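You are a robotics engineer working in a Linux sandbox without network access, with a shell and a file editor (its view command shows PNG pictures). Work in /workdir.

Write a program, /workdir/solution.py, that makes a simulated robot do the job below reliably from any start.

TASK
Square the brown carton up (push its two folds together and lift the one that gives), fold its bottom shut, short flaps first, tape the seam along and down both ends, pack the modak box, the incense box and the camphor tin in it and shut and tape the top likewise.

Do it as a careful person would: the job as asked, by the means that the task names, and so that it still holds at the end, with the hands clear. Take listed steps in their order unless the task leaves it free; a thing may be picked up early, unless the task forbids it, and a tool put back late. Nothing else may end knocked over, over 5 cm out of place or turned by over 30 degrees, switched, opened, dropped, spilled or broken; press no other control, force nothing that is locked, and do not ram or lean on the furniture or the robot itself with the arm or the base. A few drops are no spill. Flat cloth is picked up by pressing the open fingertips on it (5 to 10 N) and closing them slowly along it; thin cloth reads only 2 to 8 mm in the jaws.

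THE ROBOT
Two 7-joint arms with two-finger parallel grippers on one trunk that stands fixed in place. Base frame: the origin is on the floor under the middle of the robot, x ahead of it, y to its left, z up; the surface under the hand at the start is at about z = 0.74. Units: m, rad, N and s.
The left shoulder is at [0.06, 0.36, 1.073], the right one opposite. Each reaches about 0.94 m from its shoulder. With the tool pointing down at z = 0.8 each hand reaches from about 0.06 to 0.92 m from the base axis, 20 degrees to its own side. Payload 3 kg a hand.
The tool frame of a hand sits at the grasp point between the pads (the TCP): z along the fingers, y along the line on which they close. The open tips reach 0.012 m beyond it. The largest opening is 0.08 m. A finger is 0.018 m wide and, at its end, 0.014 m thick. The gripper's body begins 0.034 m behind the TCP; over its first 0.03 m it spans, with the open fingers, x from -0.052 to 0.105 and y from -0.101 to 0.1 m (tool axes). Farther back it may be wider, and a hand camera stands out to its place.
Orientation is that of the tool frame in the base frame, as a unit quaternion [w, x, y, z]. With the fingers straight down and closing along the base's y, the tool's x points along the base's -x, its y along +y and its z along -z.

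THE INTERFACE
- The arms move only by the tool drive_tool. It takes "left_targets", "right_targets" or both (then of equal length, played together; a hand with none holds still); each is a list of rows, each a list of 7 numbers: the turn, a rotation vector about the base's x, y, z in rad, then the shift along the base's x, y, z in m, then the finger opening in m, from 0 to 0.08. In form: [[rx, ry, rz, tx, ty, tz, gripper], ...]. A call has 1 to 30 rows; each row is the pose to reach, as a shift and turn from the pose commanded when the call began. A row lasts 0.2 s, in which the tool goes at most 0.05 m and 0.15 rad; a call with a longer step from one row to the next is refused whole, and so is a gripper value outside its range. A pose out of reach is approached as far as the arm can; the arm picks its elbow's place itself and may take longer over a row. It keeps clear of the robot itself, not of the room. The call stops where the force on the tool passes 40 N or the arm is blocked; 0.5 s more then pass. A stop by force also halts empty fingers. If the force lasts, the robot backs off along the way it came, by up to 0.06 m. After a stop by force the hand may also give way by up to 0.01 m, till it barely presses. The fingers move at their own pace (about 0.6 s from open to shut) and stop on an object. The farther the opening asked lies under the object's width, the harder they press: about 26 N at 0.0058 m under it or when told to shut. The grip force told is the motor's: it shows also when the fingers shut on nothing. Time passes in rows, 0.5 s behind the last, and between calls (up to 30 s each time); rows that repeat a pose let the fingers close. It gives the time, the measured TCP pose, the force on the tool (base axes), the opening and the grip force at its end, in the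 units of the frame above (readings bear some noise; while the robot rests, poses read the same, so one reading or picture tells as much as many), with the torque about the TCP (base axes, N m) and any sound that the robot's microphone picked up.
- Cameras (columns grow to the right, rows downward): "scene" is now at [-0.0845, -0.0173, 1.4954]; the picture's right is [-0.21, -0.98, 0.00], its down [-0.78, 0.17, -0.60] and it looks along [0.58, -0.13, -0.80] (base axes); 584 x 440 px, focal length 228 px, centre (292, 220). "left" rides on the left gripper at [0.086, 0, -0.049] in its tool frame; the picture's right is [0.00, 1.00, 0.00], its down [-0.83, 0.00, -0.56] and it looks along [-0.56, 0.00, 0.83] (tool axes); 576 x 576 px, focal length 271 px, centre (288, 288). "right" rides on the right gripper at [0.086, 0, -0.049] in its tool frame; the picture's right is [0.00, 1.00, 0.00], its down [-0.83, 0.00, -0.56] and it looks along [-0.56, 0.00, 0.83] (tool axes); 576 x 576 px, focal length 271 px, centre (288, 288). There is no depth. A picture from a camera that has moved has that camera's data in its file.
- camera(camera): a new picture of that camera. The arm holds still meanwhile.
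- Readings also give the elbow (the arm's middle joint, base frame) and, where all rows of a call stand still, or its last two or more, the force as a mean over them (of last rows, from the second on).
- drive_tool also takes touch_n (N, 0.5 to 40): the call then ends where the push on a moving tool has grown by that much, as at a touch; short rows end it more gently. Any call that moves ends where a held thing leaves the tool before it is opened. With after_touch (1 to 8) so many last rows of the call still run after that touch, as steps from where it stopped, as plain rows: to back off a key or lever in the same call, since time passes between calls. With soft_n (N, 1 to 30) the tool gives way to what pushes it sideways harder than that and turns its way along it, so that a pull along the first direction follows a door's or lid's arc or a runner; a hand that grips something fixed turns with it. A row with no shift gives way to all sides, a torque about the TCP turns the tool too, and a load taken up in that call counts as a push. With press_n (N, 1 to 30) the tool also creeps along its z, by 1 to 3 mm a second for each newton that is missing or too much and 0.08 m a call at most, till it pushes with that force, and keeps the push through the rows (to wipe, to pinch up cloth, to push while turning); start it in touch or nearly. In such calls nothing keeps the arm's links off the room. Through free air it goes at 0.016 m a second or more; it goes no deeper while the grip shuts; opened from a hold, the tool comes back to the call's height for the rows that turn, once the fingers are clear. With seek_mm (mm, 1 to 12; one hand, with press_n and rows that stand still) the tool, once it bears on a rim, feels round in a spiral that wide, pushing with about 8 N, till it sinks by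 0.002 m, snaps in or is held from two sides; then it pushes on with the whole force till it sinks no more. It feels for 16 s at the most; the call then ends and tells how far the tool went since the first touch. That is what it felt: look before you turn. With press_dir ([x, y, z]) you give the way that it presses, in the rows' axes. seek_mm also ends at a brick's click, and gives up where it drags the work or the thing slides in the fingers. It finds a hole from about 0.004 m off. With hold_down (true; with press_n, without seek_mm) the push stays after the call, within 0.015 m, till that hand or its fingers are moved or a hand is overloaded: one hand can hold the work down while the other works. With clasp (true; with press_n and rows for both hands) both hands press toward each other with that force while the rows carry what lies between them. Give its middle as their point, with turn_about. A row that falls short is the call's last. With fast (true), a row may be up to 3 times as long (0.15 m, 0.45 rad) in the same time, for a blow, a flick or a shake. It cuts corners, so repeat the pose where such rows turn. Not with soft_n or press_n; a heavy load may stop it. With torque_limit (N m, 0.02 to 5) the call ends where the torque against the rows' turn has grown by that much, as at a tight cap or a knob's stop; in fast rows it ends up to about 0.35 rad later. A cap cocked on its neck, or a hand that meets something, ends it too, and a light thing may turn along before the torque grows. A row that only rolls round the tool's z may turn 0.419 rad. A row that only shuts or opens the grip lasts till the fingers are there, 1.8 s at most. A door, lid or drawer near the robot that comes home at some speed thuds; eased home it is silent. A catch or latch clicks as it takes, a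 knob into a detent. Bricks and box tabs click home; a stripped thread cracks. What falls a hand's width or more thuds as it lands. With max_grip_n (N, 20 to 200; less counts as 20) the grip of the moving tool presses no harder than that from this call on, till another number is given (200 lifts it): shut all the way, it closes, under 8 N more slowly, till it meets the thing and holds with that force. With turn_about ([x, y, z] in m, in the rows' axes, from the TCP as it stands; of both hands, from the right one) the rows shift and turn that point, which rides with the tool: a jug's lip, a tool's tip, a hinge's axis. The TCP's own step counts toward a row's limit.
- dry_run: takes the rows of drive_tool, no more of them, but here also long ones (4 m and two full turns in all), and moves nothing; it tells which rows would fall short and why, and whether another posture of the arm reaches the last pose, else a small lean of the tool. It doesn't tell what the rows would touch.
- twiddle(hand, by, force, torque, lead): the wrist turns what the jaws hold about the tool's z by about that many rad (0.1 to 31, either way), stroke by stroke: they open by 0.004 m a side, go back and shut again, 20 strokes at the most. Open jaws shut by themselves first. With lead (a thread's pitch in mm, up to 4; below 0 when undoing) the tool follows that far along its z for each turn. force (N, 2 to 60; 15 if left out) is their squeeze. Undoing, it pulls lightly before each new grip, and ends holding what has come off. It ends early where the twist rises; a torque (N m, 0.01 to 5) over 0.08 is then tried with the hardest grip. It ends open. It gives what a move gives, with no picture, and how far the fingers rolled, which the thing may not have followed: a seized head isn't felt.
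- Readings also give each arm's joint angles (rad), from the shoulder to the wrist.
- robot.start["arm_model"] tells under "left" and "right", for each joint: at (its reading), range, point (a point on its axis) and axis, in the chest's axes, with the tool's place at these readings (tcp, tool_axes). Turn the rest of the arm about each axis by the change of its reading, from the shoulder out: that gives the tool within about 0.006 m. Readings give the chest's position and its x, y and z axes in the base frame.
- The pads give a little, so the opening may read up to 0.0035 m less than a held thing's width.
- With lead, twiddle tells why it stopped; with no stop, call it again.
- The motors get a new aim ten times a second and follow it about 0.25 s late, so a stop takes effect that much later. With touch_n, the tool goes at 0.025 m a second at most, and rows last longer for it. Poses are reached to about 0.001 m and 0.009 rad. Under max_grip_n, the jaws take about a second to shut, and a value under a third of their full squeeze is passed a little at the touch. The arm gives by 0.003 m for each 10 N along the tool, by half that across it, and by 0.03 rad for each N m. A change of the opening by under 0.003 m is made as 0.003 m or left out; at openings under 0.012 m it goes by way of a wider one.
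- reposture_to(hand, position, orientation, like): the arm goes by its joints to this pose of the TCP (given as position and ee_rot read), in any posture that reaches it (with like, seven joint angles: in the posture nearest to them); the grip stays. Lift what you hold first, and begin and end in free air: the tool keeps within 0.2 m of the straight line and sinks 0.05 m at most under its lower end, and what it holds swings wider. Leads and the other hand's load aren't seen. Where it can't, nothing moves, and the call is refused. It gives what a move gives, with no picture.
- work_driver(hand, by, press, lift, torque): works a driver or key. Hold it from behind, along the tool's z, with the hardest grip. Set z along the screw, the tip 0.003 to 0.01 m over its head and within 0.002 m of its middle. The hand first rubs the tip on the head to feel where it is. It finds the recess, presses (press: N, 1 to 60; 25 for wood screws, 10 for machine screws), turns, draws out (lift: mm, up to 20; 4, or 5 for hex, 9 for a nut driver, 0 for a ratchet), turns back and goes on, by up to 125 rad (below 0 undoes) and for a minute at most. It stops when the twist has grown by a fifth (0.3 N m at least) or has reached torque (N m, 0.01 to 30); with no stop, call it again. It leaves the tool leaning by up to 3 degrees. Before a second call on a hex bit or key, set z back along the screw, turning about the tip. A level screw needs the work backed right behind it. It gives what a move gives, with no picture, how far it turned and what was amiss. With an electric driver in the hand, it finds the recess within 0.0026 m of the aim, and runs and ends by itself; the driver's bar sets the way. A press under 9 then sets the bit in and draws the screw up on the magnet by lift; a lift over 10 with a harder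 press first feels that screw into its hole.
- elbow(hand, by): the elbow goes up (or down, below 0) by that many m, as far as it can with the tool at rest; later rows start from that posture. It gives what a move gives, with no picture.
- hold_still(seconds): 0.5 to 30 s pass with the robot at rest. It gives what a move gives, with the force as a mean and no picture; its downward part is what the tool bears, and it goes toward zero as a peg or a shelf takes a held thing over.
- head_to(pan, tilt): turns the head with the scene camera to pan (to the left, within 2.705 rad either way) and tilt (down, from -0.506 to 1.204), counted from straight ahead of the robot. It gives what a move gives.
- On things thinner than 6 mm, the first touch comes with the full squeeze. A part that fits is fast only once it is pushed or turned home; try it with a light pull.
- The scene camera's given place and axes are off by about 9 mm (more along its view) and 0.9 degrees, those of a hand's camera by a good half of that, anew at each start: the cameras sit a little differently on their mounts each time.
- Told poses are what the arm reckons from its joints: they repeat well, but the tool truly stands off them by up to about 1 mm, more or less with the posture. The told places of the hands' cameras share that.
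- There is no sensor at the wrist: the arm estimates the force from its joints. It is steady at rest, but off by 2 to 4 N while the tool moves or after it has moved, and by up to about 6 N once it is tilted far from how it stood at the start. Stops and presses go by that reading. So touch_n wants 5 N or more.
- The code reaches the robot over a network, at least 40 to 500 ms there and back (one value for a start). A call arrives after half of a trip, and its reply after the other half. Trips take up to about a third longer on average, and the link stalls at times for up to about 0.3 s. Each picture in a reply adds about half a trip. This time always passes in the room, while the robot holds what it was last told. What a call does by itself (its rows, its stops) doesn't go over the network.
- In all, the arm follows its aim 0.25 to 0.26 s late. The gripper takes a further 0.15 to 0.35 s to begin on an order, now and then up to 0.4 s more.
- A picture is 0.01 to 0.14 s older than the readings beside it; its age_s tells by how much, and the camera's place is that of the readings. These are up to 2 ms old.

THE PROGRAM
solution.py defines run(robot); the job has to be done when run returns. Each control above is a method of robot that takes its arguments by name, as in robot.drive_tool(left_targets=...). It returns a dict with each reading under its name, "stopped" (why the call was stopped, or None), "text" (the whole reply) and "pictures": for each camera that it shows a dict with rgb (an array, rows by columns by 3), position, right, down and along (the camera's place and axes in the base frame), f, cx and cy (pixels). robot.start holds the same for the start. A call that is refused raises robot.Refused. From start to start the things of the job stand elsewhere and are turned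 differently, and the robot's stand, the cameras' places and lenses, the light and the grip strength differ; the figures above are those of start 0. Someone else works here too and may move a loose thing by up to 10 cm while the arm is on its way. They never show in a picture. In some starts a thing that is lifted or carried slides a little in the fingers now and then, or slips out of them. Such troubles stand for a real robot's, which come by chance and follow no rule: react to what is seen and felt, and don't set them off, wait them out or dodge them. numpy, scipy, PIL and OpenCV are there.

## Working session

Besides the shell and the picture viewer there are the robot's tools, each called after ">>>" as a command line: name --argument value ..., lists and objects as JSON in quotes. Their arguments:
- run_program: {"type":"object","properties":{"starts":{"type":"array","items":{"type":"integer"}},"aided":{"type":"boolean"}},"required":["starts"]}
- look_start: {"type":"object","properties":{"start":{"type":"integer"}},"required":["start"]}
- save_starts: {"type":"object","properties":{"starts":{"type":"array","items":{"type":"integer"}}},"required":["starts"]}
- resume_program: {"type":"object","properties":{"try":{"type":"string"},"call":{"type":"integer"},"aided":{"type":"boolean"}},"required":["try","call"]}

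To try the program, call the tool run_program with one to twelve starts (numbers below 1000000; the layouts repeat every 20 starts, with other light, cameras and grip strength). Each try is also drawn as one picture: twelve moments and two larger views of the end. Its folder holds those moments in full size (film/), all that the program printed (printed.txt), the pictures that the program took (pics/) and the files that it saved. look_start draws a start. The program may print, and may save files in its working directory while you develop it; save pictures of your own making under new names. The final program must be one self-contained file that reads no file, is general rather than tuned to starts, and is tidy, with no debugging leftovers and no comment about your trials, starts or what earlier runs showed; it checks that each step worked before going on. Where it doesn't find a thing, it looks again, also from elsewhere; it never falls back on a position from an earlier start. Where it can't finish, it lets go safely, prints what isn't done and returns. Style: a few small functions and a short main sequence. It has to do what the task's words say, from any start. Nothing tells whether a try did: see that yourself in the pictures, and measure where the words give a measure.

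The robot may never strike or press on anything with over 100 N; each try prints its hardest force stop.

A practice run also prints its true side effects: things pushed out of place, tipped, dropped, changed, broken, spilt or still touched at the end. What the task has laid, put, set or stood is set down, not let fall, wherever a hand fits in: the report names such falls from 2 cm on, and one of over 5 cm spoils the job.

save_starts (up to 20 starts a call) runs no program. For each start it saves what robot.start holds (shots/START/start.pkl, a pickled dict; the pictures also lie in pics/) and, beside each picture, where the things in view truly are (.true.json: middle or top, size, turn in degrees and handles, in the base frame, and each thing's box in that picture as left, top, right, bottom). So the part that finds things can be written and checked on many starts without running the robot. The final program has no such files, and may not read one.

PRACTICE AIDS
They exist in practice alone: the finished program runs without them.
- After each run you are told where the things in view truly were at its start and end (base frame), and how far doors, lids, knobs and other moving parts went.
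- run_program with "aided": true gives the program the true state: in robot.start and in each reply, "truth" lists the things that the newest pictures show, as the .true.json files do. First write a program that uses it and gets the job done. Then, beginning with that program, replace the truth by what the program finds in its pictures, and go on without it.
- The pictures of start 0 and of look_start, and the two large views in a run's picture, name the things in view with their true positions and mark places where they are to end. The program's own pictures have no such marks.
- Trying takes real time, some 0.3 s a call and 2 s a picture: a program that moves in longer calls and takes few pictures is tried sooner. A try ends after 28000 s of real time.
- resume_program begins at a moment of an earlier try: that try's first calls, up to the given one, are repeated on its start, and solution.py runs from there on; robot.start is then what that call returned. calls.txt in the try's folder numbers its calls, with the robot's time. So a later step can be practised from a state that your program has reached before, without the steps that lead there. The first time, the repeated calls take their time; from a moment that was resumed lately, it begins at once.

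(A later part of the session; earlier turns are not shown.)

```bash
cd /workdir/dev; ls; cat final.sh; wc -l core.py see.py eyes.py job.py; cat job.py
```

```text
_part.py
_probe.py
build.sh
caps.py
col.py
core.py
ct.py
dbg.py
e1.py
e10.py
e11.py
e12.py
e13.py
e14.py
e15.py
e16.py
e17.py
e18.py
e19.py
e2.py
e20.py
e21.py
e22.py
e3.py
e4.py
e5.py
e6.py
e7.py
e8.py
e9.py
ep.py
eyes.py
eyes0.py
final.sh
gd.py
geo.py
gn.py
gv.py
jd.py
job.py
job_079.py.bak
k2.py
k3.py
k4.py
k5.py
k6.py
k7.py
kin.py
lay2.py
layouts.py
lg.sh
lib.py
m1.py
m2.py
m3.py
m4.py
m5.py
m6.py
m7.py
m8.py
m9.py
mock.py
mont.py
o1.py
o2.json
o2.py
o3.py
off.py
part.sh
qt.sh
rp.py
rp1.py
rp2.py
rp3.py
sc.py
see.py
sl.py
sm.sh
tail.py
teyes.py
tg.py
tl.sh
tr.sh
vc.py
vd.py
vs.py
vt.py
x1.py
x2.py
#!/bin/bash
cd /workdir/dev; python3 - <<'P'
parts=[open(f).read().strip('\n') for f in 'core.py see.py eyes.py job.py'.split()]
open('../solution.py','w').write('\n\n\n'.join(parts)+'\n')
P
python3 -m py_compile ../solution.py; wc ../solution.py; md5sum ../solution.py
  192 core.py
  162 see.py
  155 eyes.py
  513 job.py
 1022 total
# Handling the carton, the tape gun and the goods

def slide(rig, start, goal, top):
    """Press both hands on the carton's top and slide it over the table."""
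    skew = min(-min(start.yaw, goal.yaw), 45 - max(start.yaw, goal.yaw), 45)

    def both(share, h, span=0.083):
        place = start.toward(goal, share).turned(skew)
        return {"left": place.tip(0, span, h, rot(X, -10) @ down(-90), SHUT),
                "right": place.tip(0, -span, h, rot(X, 10) @ down(90), SHUT)}

    rig.move(**both(0, max(0.2, top + 0.1), 0.11))
    rig.move(**both(0, top + 0.05))
    rig.move(0.008, **both(0, top + 0.006))
    rig.move(0.002, **both(0, top + 0.001))
    rig.bear(left=10, right=10)
    sunk = {hand: rig.aim[hand][0] - both(0, top)[hand][0] for hand in HANDS}
    way = [both(share, top) for share in np.linspace(0, 1, 13)[1:]]
    rig.move(0.008, **{hand: [(w[hand][0] + sunk[hand], w[hand][1], None) for w in way] for hand in HANDS})
    rig.move(0.015, **both(1, top + 0.06))


def square_up(rig, flat):
    """Push the two folds together and lift the right one until the walls stand square."""
    def poses(angle, squeeze, sunk=0.01):
        wall = vec(0, -cos(angle), sin(angle))
        heel = vec(0, 0.03 + 0.14 * cos(angle), 0.004)
        fold = heel - 0.2 * Y + 0.14 * wall
        right = fold + vec(0, squeeze - 0.009 - 0.0035 * sin(angle), 0.005 - sunk * np.clip((angle - 30) / 50, 0, 1))
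        lean = rot(X, -np.clip(0.7 * (angle - 35), 0, 40)) @ down(-90)
        left = (heel + wall * 0.032 * np.clip((angle - 35) / 55, 0, 1) / sin(angle)
                + vec(0, sin(angle), cos(angle)) * 0.0035 * min(1, angle / 35)
                - vec(0, squeeze, 0.002) - lean @ vec(-0.009, 0, 0.012))
        return flat.tool(*left, lean, 0.05), flat.tool(*right, down(90), 0.05)

    def play(path, step=0.006):
        left, right = zip(*(poses(*point) for point in path))
        rig.move(step, left=list(left), right=list(right))

    for h, step in ((CLEAR, 0.04), (0.07, 0.04), (0.014, 0.015)):
        rig.move(step, left=flat.tool(0, 0.191, h, down(-90), 0.05), right=flat.tool(0, -0.191, h, down(90), 0.05))
    squeeze = 0.005
    for _ in range(4):
        play([(2, squeeze)])
        push = (rig.force("left") - rig.force("right")) @ flat.axes[:, 1] / 2
        if push > 23:
            break
        squeeze += min(0.005, (27 - push) * 0.0004)
    else:
        raise Trouble("the carton's folds do not bear on the fingers")
    play([(angle, squeeze * np.clip(1.5 - angle / 20, 0.09, 1)) for angle in (3, 4, 5, 6, 8, *range(10, 87, 4))])
    play([(angle, 0, 0.003) for angle in range(80, 39, -8)] + [(38, -0.012)])
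    rig.lift(left=0.2 * Z + 0.02 * Y, right=0.15 * Z)


def stand_upturned(rig, lying, spot):
    """Take the opened carton by its upper bottom flap and stand it on the spot, bottom up."""
    edge = vec(-0.049, 0.153 - 0.141 * cos(lying.angle), 0.011 + 0.141 * sin(lying.angle))

    def turn(pitch):
        return rot(Y, pitch - 90) @ rot(X, -np.clip((-0.13 - spot.y) * 170, 0, 26)) @ down(-90)

    def at_flap(back, h, grip=OPEN):
        return lying.tool(*(edge + h * Z - rot(Y, 30) @ X * 0.058 - turn(30)[:, 2] * back), turn(30), grip)

    rig.rest("right")
    rig.move(left=[lying.tool(-0.1, 0.13, 0.3, turn(60), OPEN), at_flap(0.06, 0.044), at_flap(0.05, -0.006)])
    rig.move(0.015, left=at_flap(0, -0.006))
    rig.move(left=[(None, None, 0.04), at_flap(0, 0, 0.02), (None, None, SHUT)])
    rig.grip(left=SHUT)
    check_card(rig, "left")
    rig.move(0.02, left=[at_flap(0, 0.04, SHUT), lying.tool(-0.06, 0.053, 0.23, turn(55)),
                         spot.tool(0.05, 0.022, 0.28, turn(90))])
    rig.move(0.008, left=spot.tool(0.05, 0.022, 0.229, turn(90)))
    rig.grip(left=0.04)
    rig.move(0.02, left=(rig.aim["left"][0] - 0.06 * turn(90)[:, 2], None, None))


def check_card(rig, *hands):
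    for hand in hands:
        if not 0.0015 < rig.width(hand) < 0.009:
            raise Trouble(f"the {hand} hand has no flap between its fingers")


def set_square(rig, box):
    """Shear the standing carton well past square by two of its flaps, so that it springs back to square."""
    def pinch(side, angle, h=0.228, grip=None):
        turn = rot(X, -30 * side) @ down(-90 * side)
        return box.tool(side * SHORT * sin(angle), side * (0.081 - SHORT * cos(angle)), h, turn, grip)

    def play(step, angles, *how):
        rig.move(step, left=[pinch(1, a, *how) for a in angles], right=[pinch(-1, a, *how) for a in angles])

    beyond = 142 if box.angle < 75 else 142 + (90 - box.angle) if box.angle < 90 else 44
    play(0.04, [box.angle], 0.28, 0.05)
    play(0.01, [box.angle])
    rig.grip(left=SHUT, right=SHUT)
    check_card(rig, *HANDS)
    play(0.006, np.linspace(box.angle, beyond, 13)[1:], 0.232)
    play(0.006, np.linspace(beyond, 90 + (beyond - 90) / 13, 7)[1:], 0.232)
    rig.grip(left=0.04, right=0.04)
    rig.lift(left=vec(0, 0.03, 0.08), right=vec(0, -0.03, 0.08))


def fold_short_flaps(rig, top):
    """Fold both short flaps in at once, so that the pushes cancel."""
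    def pose(side, reach, h):
        return top.tool(-0.02, side * reach, h - 0.004, rot(X, -42 * side) @ down(0), SHUT)

    def play(step, *points):
        rig.move(step, left=[pose(1, *point) for point in points], right=[pose(-1, *point) for point in points])

    angles = np.linspace(0, 102, 8)
    play(0.04, (0.14, 0.14), (0.128, 0.05))
    play(0.01, *((0.1 - r * sin(a) + 0.014 * cos(a), r * cos(a) + 0.014 * sin(a))
                 for a, r in zip(angles, np.interp(angles, (30, 120), (0.045, 0.03)))))
    play(0.015, (0.12, 0.07))
    play(0.04, (0.16, 0.15))


def fold_long_flaps(rig, top, standing):
    """The right hand holds down what is folded already; the left folds the near long flap, then the far one."""
    pushing, between = rot(X, -80) @ down(90), rot(X, -45) @ down(0)

    def hold(x, y, h, lean):
        return top.tip(x, y, h, rot(Y, -lean) @ down(180), OPEN)

    def pinch(angle, out=0.0, grip=None):
        turn = rot(Y, angle) @ rot(X, -85) @ down(90)
        return top.tool(-SHORT + 0.05 * sin(angle), 0.088 + out, 0.05 * cos(angle), turn, grip)

    def push(angle, r):
        return top.tip(SHORT - r * sin(angle) + 0.018 * cos(angle), 0.075, r * cos(angle) + 0.01 * sin(angle), pushing)

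    rig.move(left=[top.tip(-0.04, 0.2, 0.16, between, 0.05 if standing < 20 else 0.03), pinch(standing, 0.05)],
             right=[top.tip(0.03, -0.08, 0.14, down(90), OPEN), hold(0.03, 0, 0.11, 5)])
    rig.move(0.015, left=pinch(standing), right=hold(0.03, 0, -0.009, 5))
    rig.grip(left=SHUT)
    check_card(rig, "left")
    rig.move(0.01, left=[pinch(a) for a in np.linspace(standing, 35, 8)])
    rig.move(0.01, left=[pinch(45), pinch(55), pinch(62)], right=hold(0.035, 0, -0.001, 5))
    rig.move(0.015, right=[hold(0.035, -0.02, 0.055, 5), hold(-0.025, -0.025, 0.055, 15), hold(-0.025, -0.025, 0.03, 15)])
    rig.grip(left=0.014)
    rig.move(0.01, left=pinch(62, 0.06))
    rig.move(0.006, right=hold(-0.03, -0.025, 0.004, 15))
    rig.bear(right=18)
    rig.move(left=[pinch(20, 0.07, SHUT), top.tip(0.115, 0.15, 0, pushing)])
    rig.move(0.01, left=[push(a, r) for a, r in ((-78, 0.044), (-55, 0.045), (-30, 0.05), (0, 0.055), (15, 0.052),
                                                   (30, 0.048), (45, 0.044), (60, 0.04), (75, 0.037), (96, 0.035))])
    rig.move(0.015, left=[push(60, 0.04), push(30, 0.055), top.tip(0.07, 0.14, 0.07, pushing)])
    rig.move(0.015, right=[hold(-0.04, -0.025, 0.03, 15), hold(-0.055, -0.025, 0.08, 5)])
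    rig.move(left=top.tip(0, 0.2, 0.15, between), right=top.tip(0, -0.1, 0.15, down(90)))


GUN_GRIP = rot(Y, -23) @ down(0)            # the hand in the gun's frame, whose x runs along the handle
STEEP_GRIP = rot(Y, -8) @ down(0)           # no good for taping, but within reach nearer to the robot
ROLLER = vec(0.195, -0.034, 0)              # from the grasp point, in the gun's frame
ARMED = vec(0.46, -0.47, 1.06), down(10), [-0.42, -0.45, 0.15, 2.55, 0.07, 1.02, -0.5]     # where the stroke sets out from
STROKING = [-0.2, 0.15, 0.5, 1.85, 0.65, 2.05, 1.0]                                         # the arm's joints over the seam


def take_gun(rig, gun):
    rig.move(right=gun.tool(0, 0, 0.08, STEEP_GRIP, 0.06))
    rig.move(0.015, right=gun.tool(0, 0, 0.029, GUN_GRIP))
    rig.grip(right=SHUT)
    rig.move(0.02, right=[gun.tool(0.01, 0, 0.045, GUN_GRIP), gun.tool(0.07, 0, 0.12, GUN_GRIP),
                          gun.tool(0.07, 0, 0.3, down(0))])
    if not rig.holds("right"):
        raise Trouble("the tape gun is not in the hand")
    if abs(rig.now["right_joint angles"][0]) > 1.2:     # the shoulder is wound up; it unwinds with the arm stretched out
        rig.move(right=(vec(0.68, gun.y, 1.08), None, None))
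    rig.reposture("right", *ARMED)


def lay_gun(rig, gun):
    rig.move(right=[gun.tool(0.07, 0, 0.33, down(0)), gun.tool(0.07, 0, 0.12, GUN_GRIP), gun.tool(0.01, 0, 0.045, GUN_GRIP)])
    rig.move(0.006, right=gun.tool(0, 0, 0.03, GUN_GRIP))
    rig.grip(right=0.06)
    rig.move(right=[gun.tool(0, 0, 0.08, STEEP_GRIP), gun.tool(0.03, 0, 0.24, down(0))])


def shift_gun(rig, gun, goal):
    """Carry the gun a short way, just over the table."""
    def over(place, h, grip=None):
        return place.tool(-0.015, 0, h, STEEP_GRIP, grip)

    rig.move(right=over(gun, 0.08, 0.06))
    rig.move(0.015, right=over(gun, 0.029))
    rig.grip(right=SHUT)
    rig.move(0.008, right=[over(gun, 0.045), over(goal, 0.045), over(goal, 0.03)])
    rig.grip(right=0.06)
    rig.move(right=[over(goal, 0.08), goal.tool(0.03, 0, 0.24, down(0))])


class Stroke:
    """The gun's roller over a carton's seam: s along it from the middle to the right, h over the top."""

    def __init__(self, rig, top):
        self.rig, self.top, self.offset = rig, top, np.zeros(3)

    def pose(self, s, h, tilt):
        """The hand's pose for the roller there; tilt leans the handle forward."""
        axes = rot(X, tilt) @ np.column_stack([-Z, Y, X])
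        return self.top.tool(*(vec(0, -s, h) + self.offset - axes @ ROLLER), axes @ GUN_GRIP)

    def roll(self, step, *points):
        self.rig.move(step, GUN_GRIP.T @ ROLLER, right=[self.pose(*point) for point in points])

    def load(self, inward):
        """The torque across the seam and the push against the inward way."""
        return vec(self.rig.torque("right") @ self.top.axes[:, 0], -self.rig.force("right") @ self.top.axes @ inward)

    def press(self, point, inward, twist):
        """From free air, shift the stroke inward until the card twists the hand by so much, bears it or pries its jaws.

        Gives the way by which the gun then yields in the jaws.
        """
        free, snug = self.load(inward), self.rig.width("right")
        self.offset -= 0.002 * inward
        for _ in range(20):
            self.roll(0.003, point)
            lack, pried = 1 - max((self.load(inward) - free) / (twist, 12)), self.rig.width("right") - snug
            if abs(lack) < 0.17 or pried > 0.001:
                return 10 * pried
            self.offset += inward * np.clip(lack * 0.005, -0.003, 0.003)
        raise Trouble("the roller does not find the carton")


def tape_seam(rig, top):
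    """Roll tape up the left end, along the seam and down the right end, and cut it there.

    The tilts keep the roller's push and the gun's weight from prying the jaws open.
    """
    stroke = Stroke(rig, top)
    astride, aside = rot(Z, -45) @ rot(Y, -30) @ down(0), rot(Y, -35) @ down(0)
    stroke.roll(0.03, (0.05, 0.12, 0), (-0.05, 0.14, -10))
    rig.reposture("right", *rig.aim["right"][:2], STROKING)
    rig.move(left=top.tip(-0.14, 0.08, 0.17, astride, OPEN))
    stroke.roll(0.03, (-0.14, 0.08, -15), (-0.145, -0.043, -15))
    rig.move(left=[top.tip(-0.05, -0.055, 0.12, astride), top.tip(0, -0.055, 0.06, astride)])
    rig.move(0.01, left=top.tip(0, -0.055, 0.001, astride))
    rig.bear(left=22)
    stroke.roll(0.005, (-0.125, -0.043, 5))
    yielded = stroke.press((-0.106, -0.043, 5), -Y, 1.1)
    stroke.roll(0.005, (-0.104, -0.03, 5), (-0.102, 0.002, 5))
    stroke.offset += yielded * Y
    stroke.roll(0.003, (-0.108, 0.027, 0), (-0.088, 0.027, -15), (-0.088, 0.02, -15))
    stroke.press((-0.088, 0.0105, -15), -Z, -0.5)
    stroke.roll(0.005, (-0.075, 0.0105, -15))
    rig.move(0.005, left=top.tip(0, -0.055, 0.03, astride))
    rig.move(0.01, left=[top.tip(-0.055, -0.02, 0.03, aside), top.tip(-0.055, -0.02, 0.004, aside)])
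    rig.bear(left=20)
    stroke.roll(0.008, (-0.05, 0.011, 10), (-0.01, 0.009, 46))
    stroke.roll(0.008, (0.1, 0.009, 46))
    stroke.roll(0.005, (0.115, 0.012, 46), (0.14, 0.022, 50), (0.14, -0.005, 80), (0.125, -0.005, 80))
    yielded = stroke.press((0.114, -0.005, 80), Y, -0.5)
    stroke.offset += yielded * Z
    stroke.roll(0.005, (0.1125, -0.04, 80))
    stroke.roll(0.005, (0.116, -0.034, 46))
    stroke.roll(0.005, (0.118, -0.032, 32))
    stroke.roll(0.005, (0.128, -0.028, 30), (0.16, -0.02, 25))
    stroke.roll(0.03, (0.18, 0.1, 10))
    rig.lift(0.02, left=0.06 * Z)
    rig.rest("left")


def turn_over(rig, box):
    """Clamp the carton by its ends, lift it, roll it half a turn and set it down."""
    def pose(side, roll, slope, h, gap, grip):
        turn = rot(Y, -roll) @ rot(X, -side * (90 - slope)) @ down(90 * side)
        return box.tip(0, side * (LONG + SKIN + gap + 0.0105 * abs(sin(slope))), h, turn, grip)

    def play(step, *stages):
        """Each stage: the roll, the left and right hands' slopes and heights, and their gap to the walls."""
        rig.move(step, left=[pose(1, 0, ls, lh, gap, SHUT) for _, ls, lh, _, _, gap in stages],
                 right=[pose(-1, roll, rs, rh, gap, 0.06) for roll, _, _, rs, rh, gap in stages])

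    rig.move(left=box.tip(0, 0.22, CLEAR, rot(X, -25) @ down(10)), right=box.tip(0, -0.2, CLEAR, rot(X, 25) @ down(-10)))
    play(0.04, (0, 45, 0.24, 45, 0.24, 0.07), (0, 25, 0.102, 12, 0.098, 0.018))
    gap = -0.004
    for _ in range(4):
        play(0.005, (0, 25, 0.102, 12, 0.098, gap))
        push = (rig.force("left") - rig.force("right")) @ box.axes[:, 1] / 2
        if push > 9:
            break
        gap -= (12 - push) * 0.0004
    else:
        raise Trouble("the carton's ends do not bear on the fingers")
    play(0.015, (0, 25, 0.184, 12, 0.18, gap), (0, 25, 0.175, 0, 0.18, gap))
    play(0.015, *((roll, 25, 0.175, 0, 0.18, gap) for roll in np.linspace(7.5, 180, 24)))
    play(0.015, (180, 13, 0.175, 0, 0.18, gap), (180, 13, 0.175, -53, 0.18, gap))
    play(0.012, (180, 13, 0.085, -53, 0.09, gap))
    play(0.004, (180, 13, 0.069, -53, 0.074, gap))
    play(0.015, (180, 13, 0.069, -53, 0.074, 0.003), (180, 20, 0.1, -50, 0.1, 0.015))
    play(0.03, (180, 45, 0.24, -50, 0.24, 0.07))


def spread_long_flaps(rig, top):
    """Bend both long flaps outward at once, to let the hand into the carton."""
    def pose(side, reach, h, aside=0.042):
        return top.tip(-side * reach, side * aside, h, rot(X, -20 * side) @ down(-90 * side), SHUT)

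    def arc(side):
        points = zip((-8, 0, 15, 30, 45, 60, 75, 98), (0.055, 0.055, 0.055, 0.052, 0.048, 0.044, 0.04, 0.04))
        return [pose(side, SHORT + r * sin(a) - 0.014 * cos(a), r * cos(a) + 0.003 * sin(a)) for a, r in points]

    rig.move(left=[pose(1, 0.05, 0.17, 0.1), pose(1, 0.05, 0.1)], right=[pose(-1, 0.05, 0.17, 0.1), pose(-1, 0.05, 0.1)])
    rig.move(0.01, left=arc(1), right=arc(-1))
    rig.move(0.02, left=pose(1, 0.1, 0.08), right=pose(-1, 0.1, 0.08))
    rig.move(left=pose(1, 0.06, 0.17, 0.1), right=pose(-1, 0.06, 0.17, 0.1))


# Per thing: how deep it is gripped, and where along the carton it goes.
GOODS = {"modak box": (0.009, -0.043), "incense box": (0.02, -0.043), "camphor tin": (0.008, 0.043)}


def pack(rig, name, thing, box):
    """Take a thing by its top and lower it into the carton until the hand rests on the long flaps."""
    (_, width, height), (depth, along) = SIZES[name], GOODS[name]
    rig.move(left=thing.tip(0, 0, 0.06, down(0), width + 0.014))
    rig.grip(left=width + 0.014)
    rig.move(0.012, left=thing.tip(0, 0, height - depth, down(0)))
    rig.grip(left=SHUT)
    rig.move(left=thing.tip(0, 0, 0.25, down(0)))
    if abs(rig.width("left") - width) > 0.005:
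        raise Trouble(f"the {name} is not in the hand")
    turning, turn = (down(-90), down(-90)) if along < 0 else (down(-170), down(-250))
    rig.move(left=[box.tip(0, along / 2, 0.25, turning), box.tip(0, along, 0.25, turn), box.tip(0, along, 0.12, turn)])
    rig.move(0.008, left=box.tip(0, along, 0.049, turn))
    rig.grip(left=width + 0.008)
    rig.move(0.02, left=box.tip(0, along, 0.25, turn))


# The job

def lay_out(places):
    """Where the carton is opened, stands and is taped, and where the gun waits: clear of all things and on the table."""
    corners = {name: np.concatenate(placed(KINDS[name][0], place.x, place.y, place.yaw)) for name, place in places.items()}
    near, far = min(points[:, 0].min() for points in corners.values()), corners["flat carton"][:, 0].max()
    left, right = min(corners[name][:, 1].min() for name in GOODS), corners["tape gun"][:, 1].max() + 0.022
    x, y = max(near + 0.1, np.clip(far - 0.12, 0.44, 0.46)), min(-0.12, max(left - 0.21, (left + right) / 2 - 0.02))
    gun = places["tape gun"]
    return (Place(max(x, 0.46), y), Place(x, y),
            Place(max(near + 0.05, np.clip(far - 0.2, 0.38, 0.42)), np.clip(y, -0.2, -0.17), TAPING_YAW),
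            Place(max(gun.x, 0.46), gun.y - np.clip(right - y + 0.26, 0, 0.04), gun.yaw))


def closing(top, standing):
    """The carton's states from open to taped: the height of its top, its shear and its upper flaps' folds."""
    return [(top, 0, standing, standing, 0, 0), (top, 0, standing, standing, 53, 53), (top, 0, 50, standing, 88, 88),
            (top, 0, 50, 50, 88, 88), (top, 0, 90, 90, 90, 90)]


BOTTOM, TOP = closing(UPTURNED_TOP, 0), closing(UPRIGHT_TOP, -49)
ERECTING = [(FLAT_TOP, 2), (FLAT_TOP, 38), (UPTURNED_TOP, -52, 0, 0, 0, 0), BOTTOM[0]]
TURNING = [BOTTOM[4], (UPRIGHT_TOP, 0, 0, 0, 0, 0), TOP[0]]


class Job:
    """Each step judges the carton as last seen: it gives True when nothing is left to do, else it does the next thing."""

    def __init__(self, robot):
        self.rig = Rig(robot)
        self.eyes = Eyes(self.rig)
        self.box = self.expected = self.taken = self.taken_from = self.gun_home = None

    def complete(self, step, states, *arguments):
        """Act and look in turn until the step is done; after a mishap, go on from what is seen."""
        mishaps = 0
        for turn in range(12):
            try:
                if turn:
                    self.let_go()
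                if turn and states:
                    self.box = self.expected = self.eyes.carton(self.expected, states)
                if step(*arguments):
                    return
            except (Trouble, self.rig.robot.Refused) as trouble:
                print(f"Mishap: {trouble}")
                mishaps += 1
                if mishaps > 4:
                    break
        raise Trouble("it does not come right")

    def let_go(self):
        """Put back what the hands carry, open them and get them clear."""
        rig = self.rig
        if rig.holds("right"):
            with suppress(OutOfReach):
                rig.lift(0.01, left=0.1 * Z, right=0.1 * Z)
            rig.rest("left")
            lay_gun(rig, self.gun_spot)
        if rig.holds("left"):
            place, h = self.taken_from, SIZES[self.taken][2] - GOODS[self.taken][0]
            rig.lift(0.02, left=Z * max(0, TABLE + 0.26 - rig.aim["left"][0][2]))
            rig.move(left=[place.tip(0, 0, over, down(yaw)) for over, yaw in ((0.25, -100), (0.25, 0), (0.07, 0))])
            rig.move(0.008, left=place.tip(0, 0, h + 0.002, down(0)))
        rig.grip(**{hand: min(OPEN, rig.width(hand) + 0.014) for hand in HANDS})
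        rig.rest()

    def survey(self):
        self.rig.rest()
        self.eyes.calibrate()
        places = {name: self.eyes.find(name) for name in KINDS}
        self.flat_spot, self.spot, self.taping_spot, self.gun_spot = lay_out(places)
        self.box = self.expected = self.eyes.carton(places["flat carton"], ERECTING[:1])
        return True

    def slide_to(self, goal):
        self.expected = goal
        slide(self.rig, self.box, goal, self.box.top)

    def find_gun(self):
        gun = self.eyes.close_in("right", "tape gun", 0.03, 0.12)
        self.gun_home = self.gun_home or gun
        return gun

    def fetch_gun(self):
        try:
            take_gun(self.rig, self.find_gun())
        except OutOfReach:
            self.let_go()
            shift_gun(self.rig, self.find_gun(), self.gun_spot)
            raise

    def erect(self):
        box = self.box
        if box.top != FLAT_TOP:
            if abs(box.angle - 90) < 4:
                return True
            set_square(self.rig, box)
        elif box.angle > 25:
            self.expected = self.spot
            stand_upturned(self.rig, box, self.spot)
        elif box.at(self.flat_spot):
            self.expected = Place(box.x, box.y - 0.035, box.yaw)
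            square_up(self.rig, box)
        else:
            self.slide_to(self.flat_spot)

    def fold(self):
        box = self.box
        near, far, left, right = box.folds
        if min(near, far) > 30:
            return True
        if max(near, far) < 25 and min(left, right) < 30:
            fold_short_flaps(self.rig, box.raised(box.top))
        else:
            fold_long_flaps(self.rig, box.raised(box.top), near)

    def tape(self):
        if not self.fold():
            return False
        box = self.box
        left, right = box.ends_taped()
        if box.seam_taped() and left and right:
            return True
        if right and not left:      # the roller presses harder on the right end, so the bare end goes there
            self.expected = self.spot
            slide(self.rig, box, self.spot.turned(-90), box.top)
            slide(self.rig, self.spot.turned(90), self.spot, box.top)
        elif box.at(self.taping_spot):
            self.fetch_gun()
            tape_seam(self.rig, box.raised(box.top))
            lay_gun(self.rig, self.gun_home if box.top == UPRIGHT_TOP else self.gun_spot)
        else:
            self.slide_to(self.taping_spot)

    def set_upright(self):
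        box = self.box
        if box.top == UPRIGHT_TOP:
            if max(box.folds[:2]) < -30:
                return True
            spread_long_flaps(self.rig, box.raised(box.top))
        elif box.at(self.spot):
            turn_over(self.rig, box)
        else:
            self.slide_to(self.spot)

    def put_in(self, name):
        if self.taken == name and self.box.content(name) > 0.12 * SIZES[name][0] * SIZES[name][1]:
            return True
        self.taken, self.taken_from = name, self.eyes.close_in("left", name, 0, 0.08)
        pack(self.rig, name, self.taken_from, self.box)

    def tidy(self):
        self.rig.rest()
        gun = self.eyes.find("tape gun")
        if gun.gap(self.gun_home) < 0.025 and abs(gun.yaw - self.gun_home.yaw) < 15:
            return True
        shift_gun(self.rig, self.find_gun(), self.gun_home)


def run(robot):
    job = Job(robot)
    steps = {"find the things": lambda: job.complete(job.survey, None),
             "square up the carton": lambda: job.complete(job.erect, ERECTING),
             "fold the bottom": lambda: job.complete(job.fold, BOTTOM[:4]),
             "tape the bottom": lambda: job.complete(job.tape, BOTTOM[3:]),
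             "turn the carton over": lambda: job.complete(job.set_upright, TURNING),
             **{f"pack the {name}": lambda name=name: job.complete(job.put_in, TOP[:1], name) for name in GOODS},
             "fold the top": lambda: job.complete(job.fold, TOP[:4]),
             "tape the top": lambda: job.complete(job.tape, TOP[3:]),
             "put the tape gun back": lambda: job.complete(job.tidy, None)}
    for done, step in enumerate(steps.values()):
        try:
            step()
        except Trouble as trouble:
            with suppress(Trouble, robot.Refused):
                job.let_go()
            print(f"Stopped: {trouble}. Not done: {', '.join(list(steps)[done:])}.")
            return
    print("The carton is packed and taped.")
```

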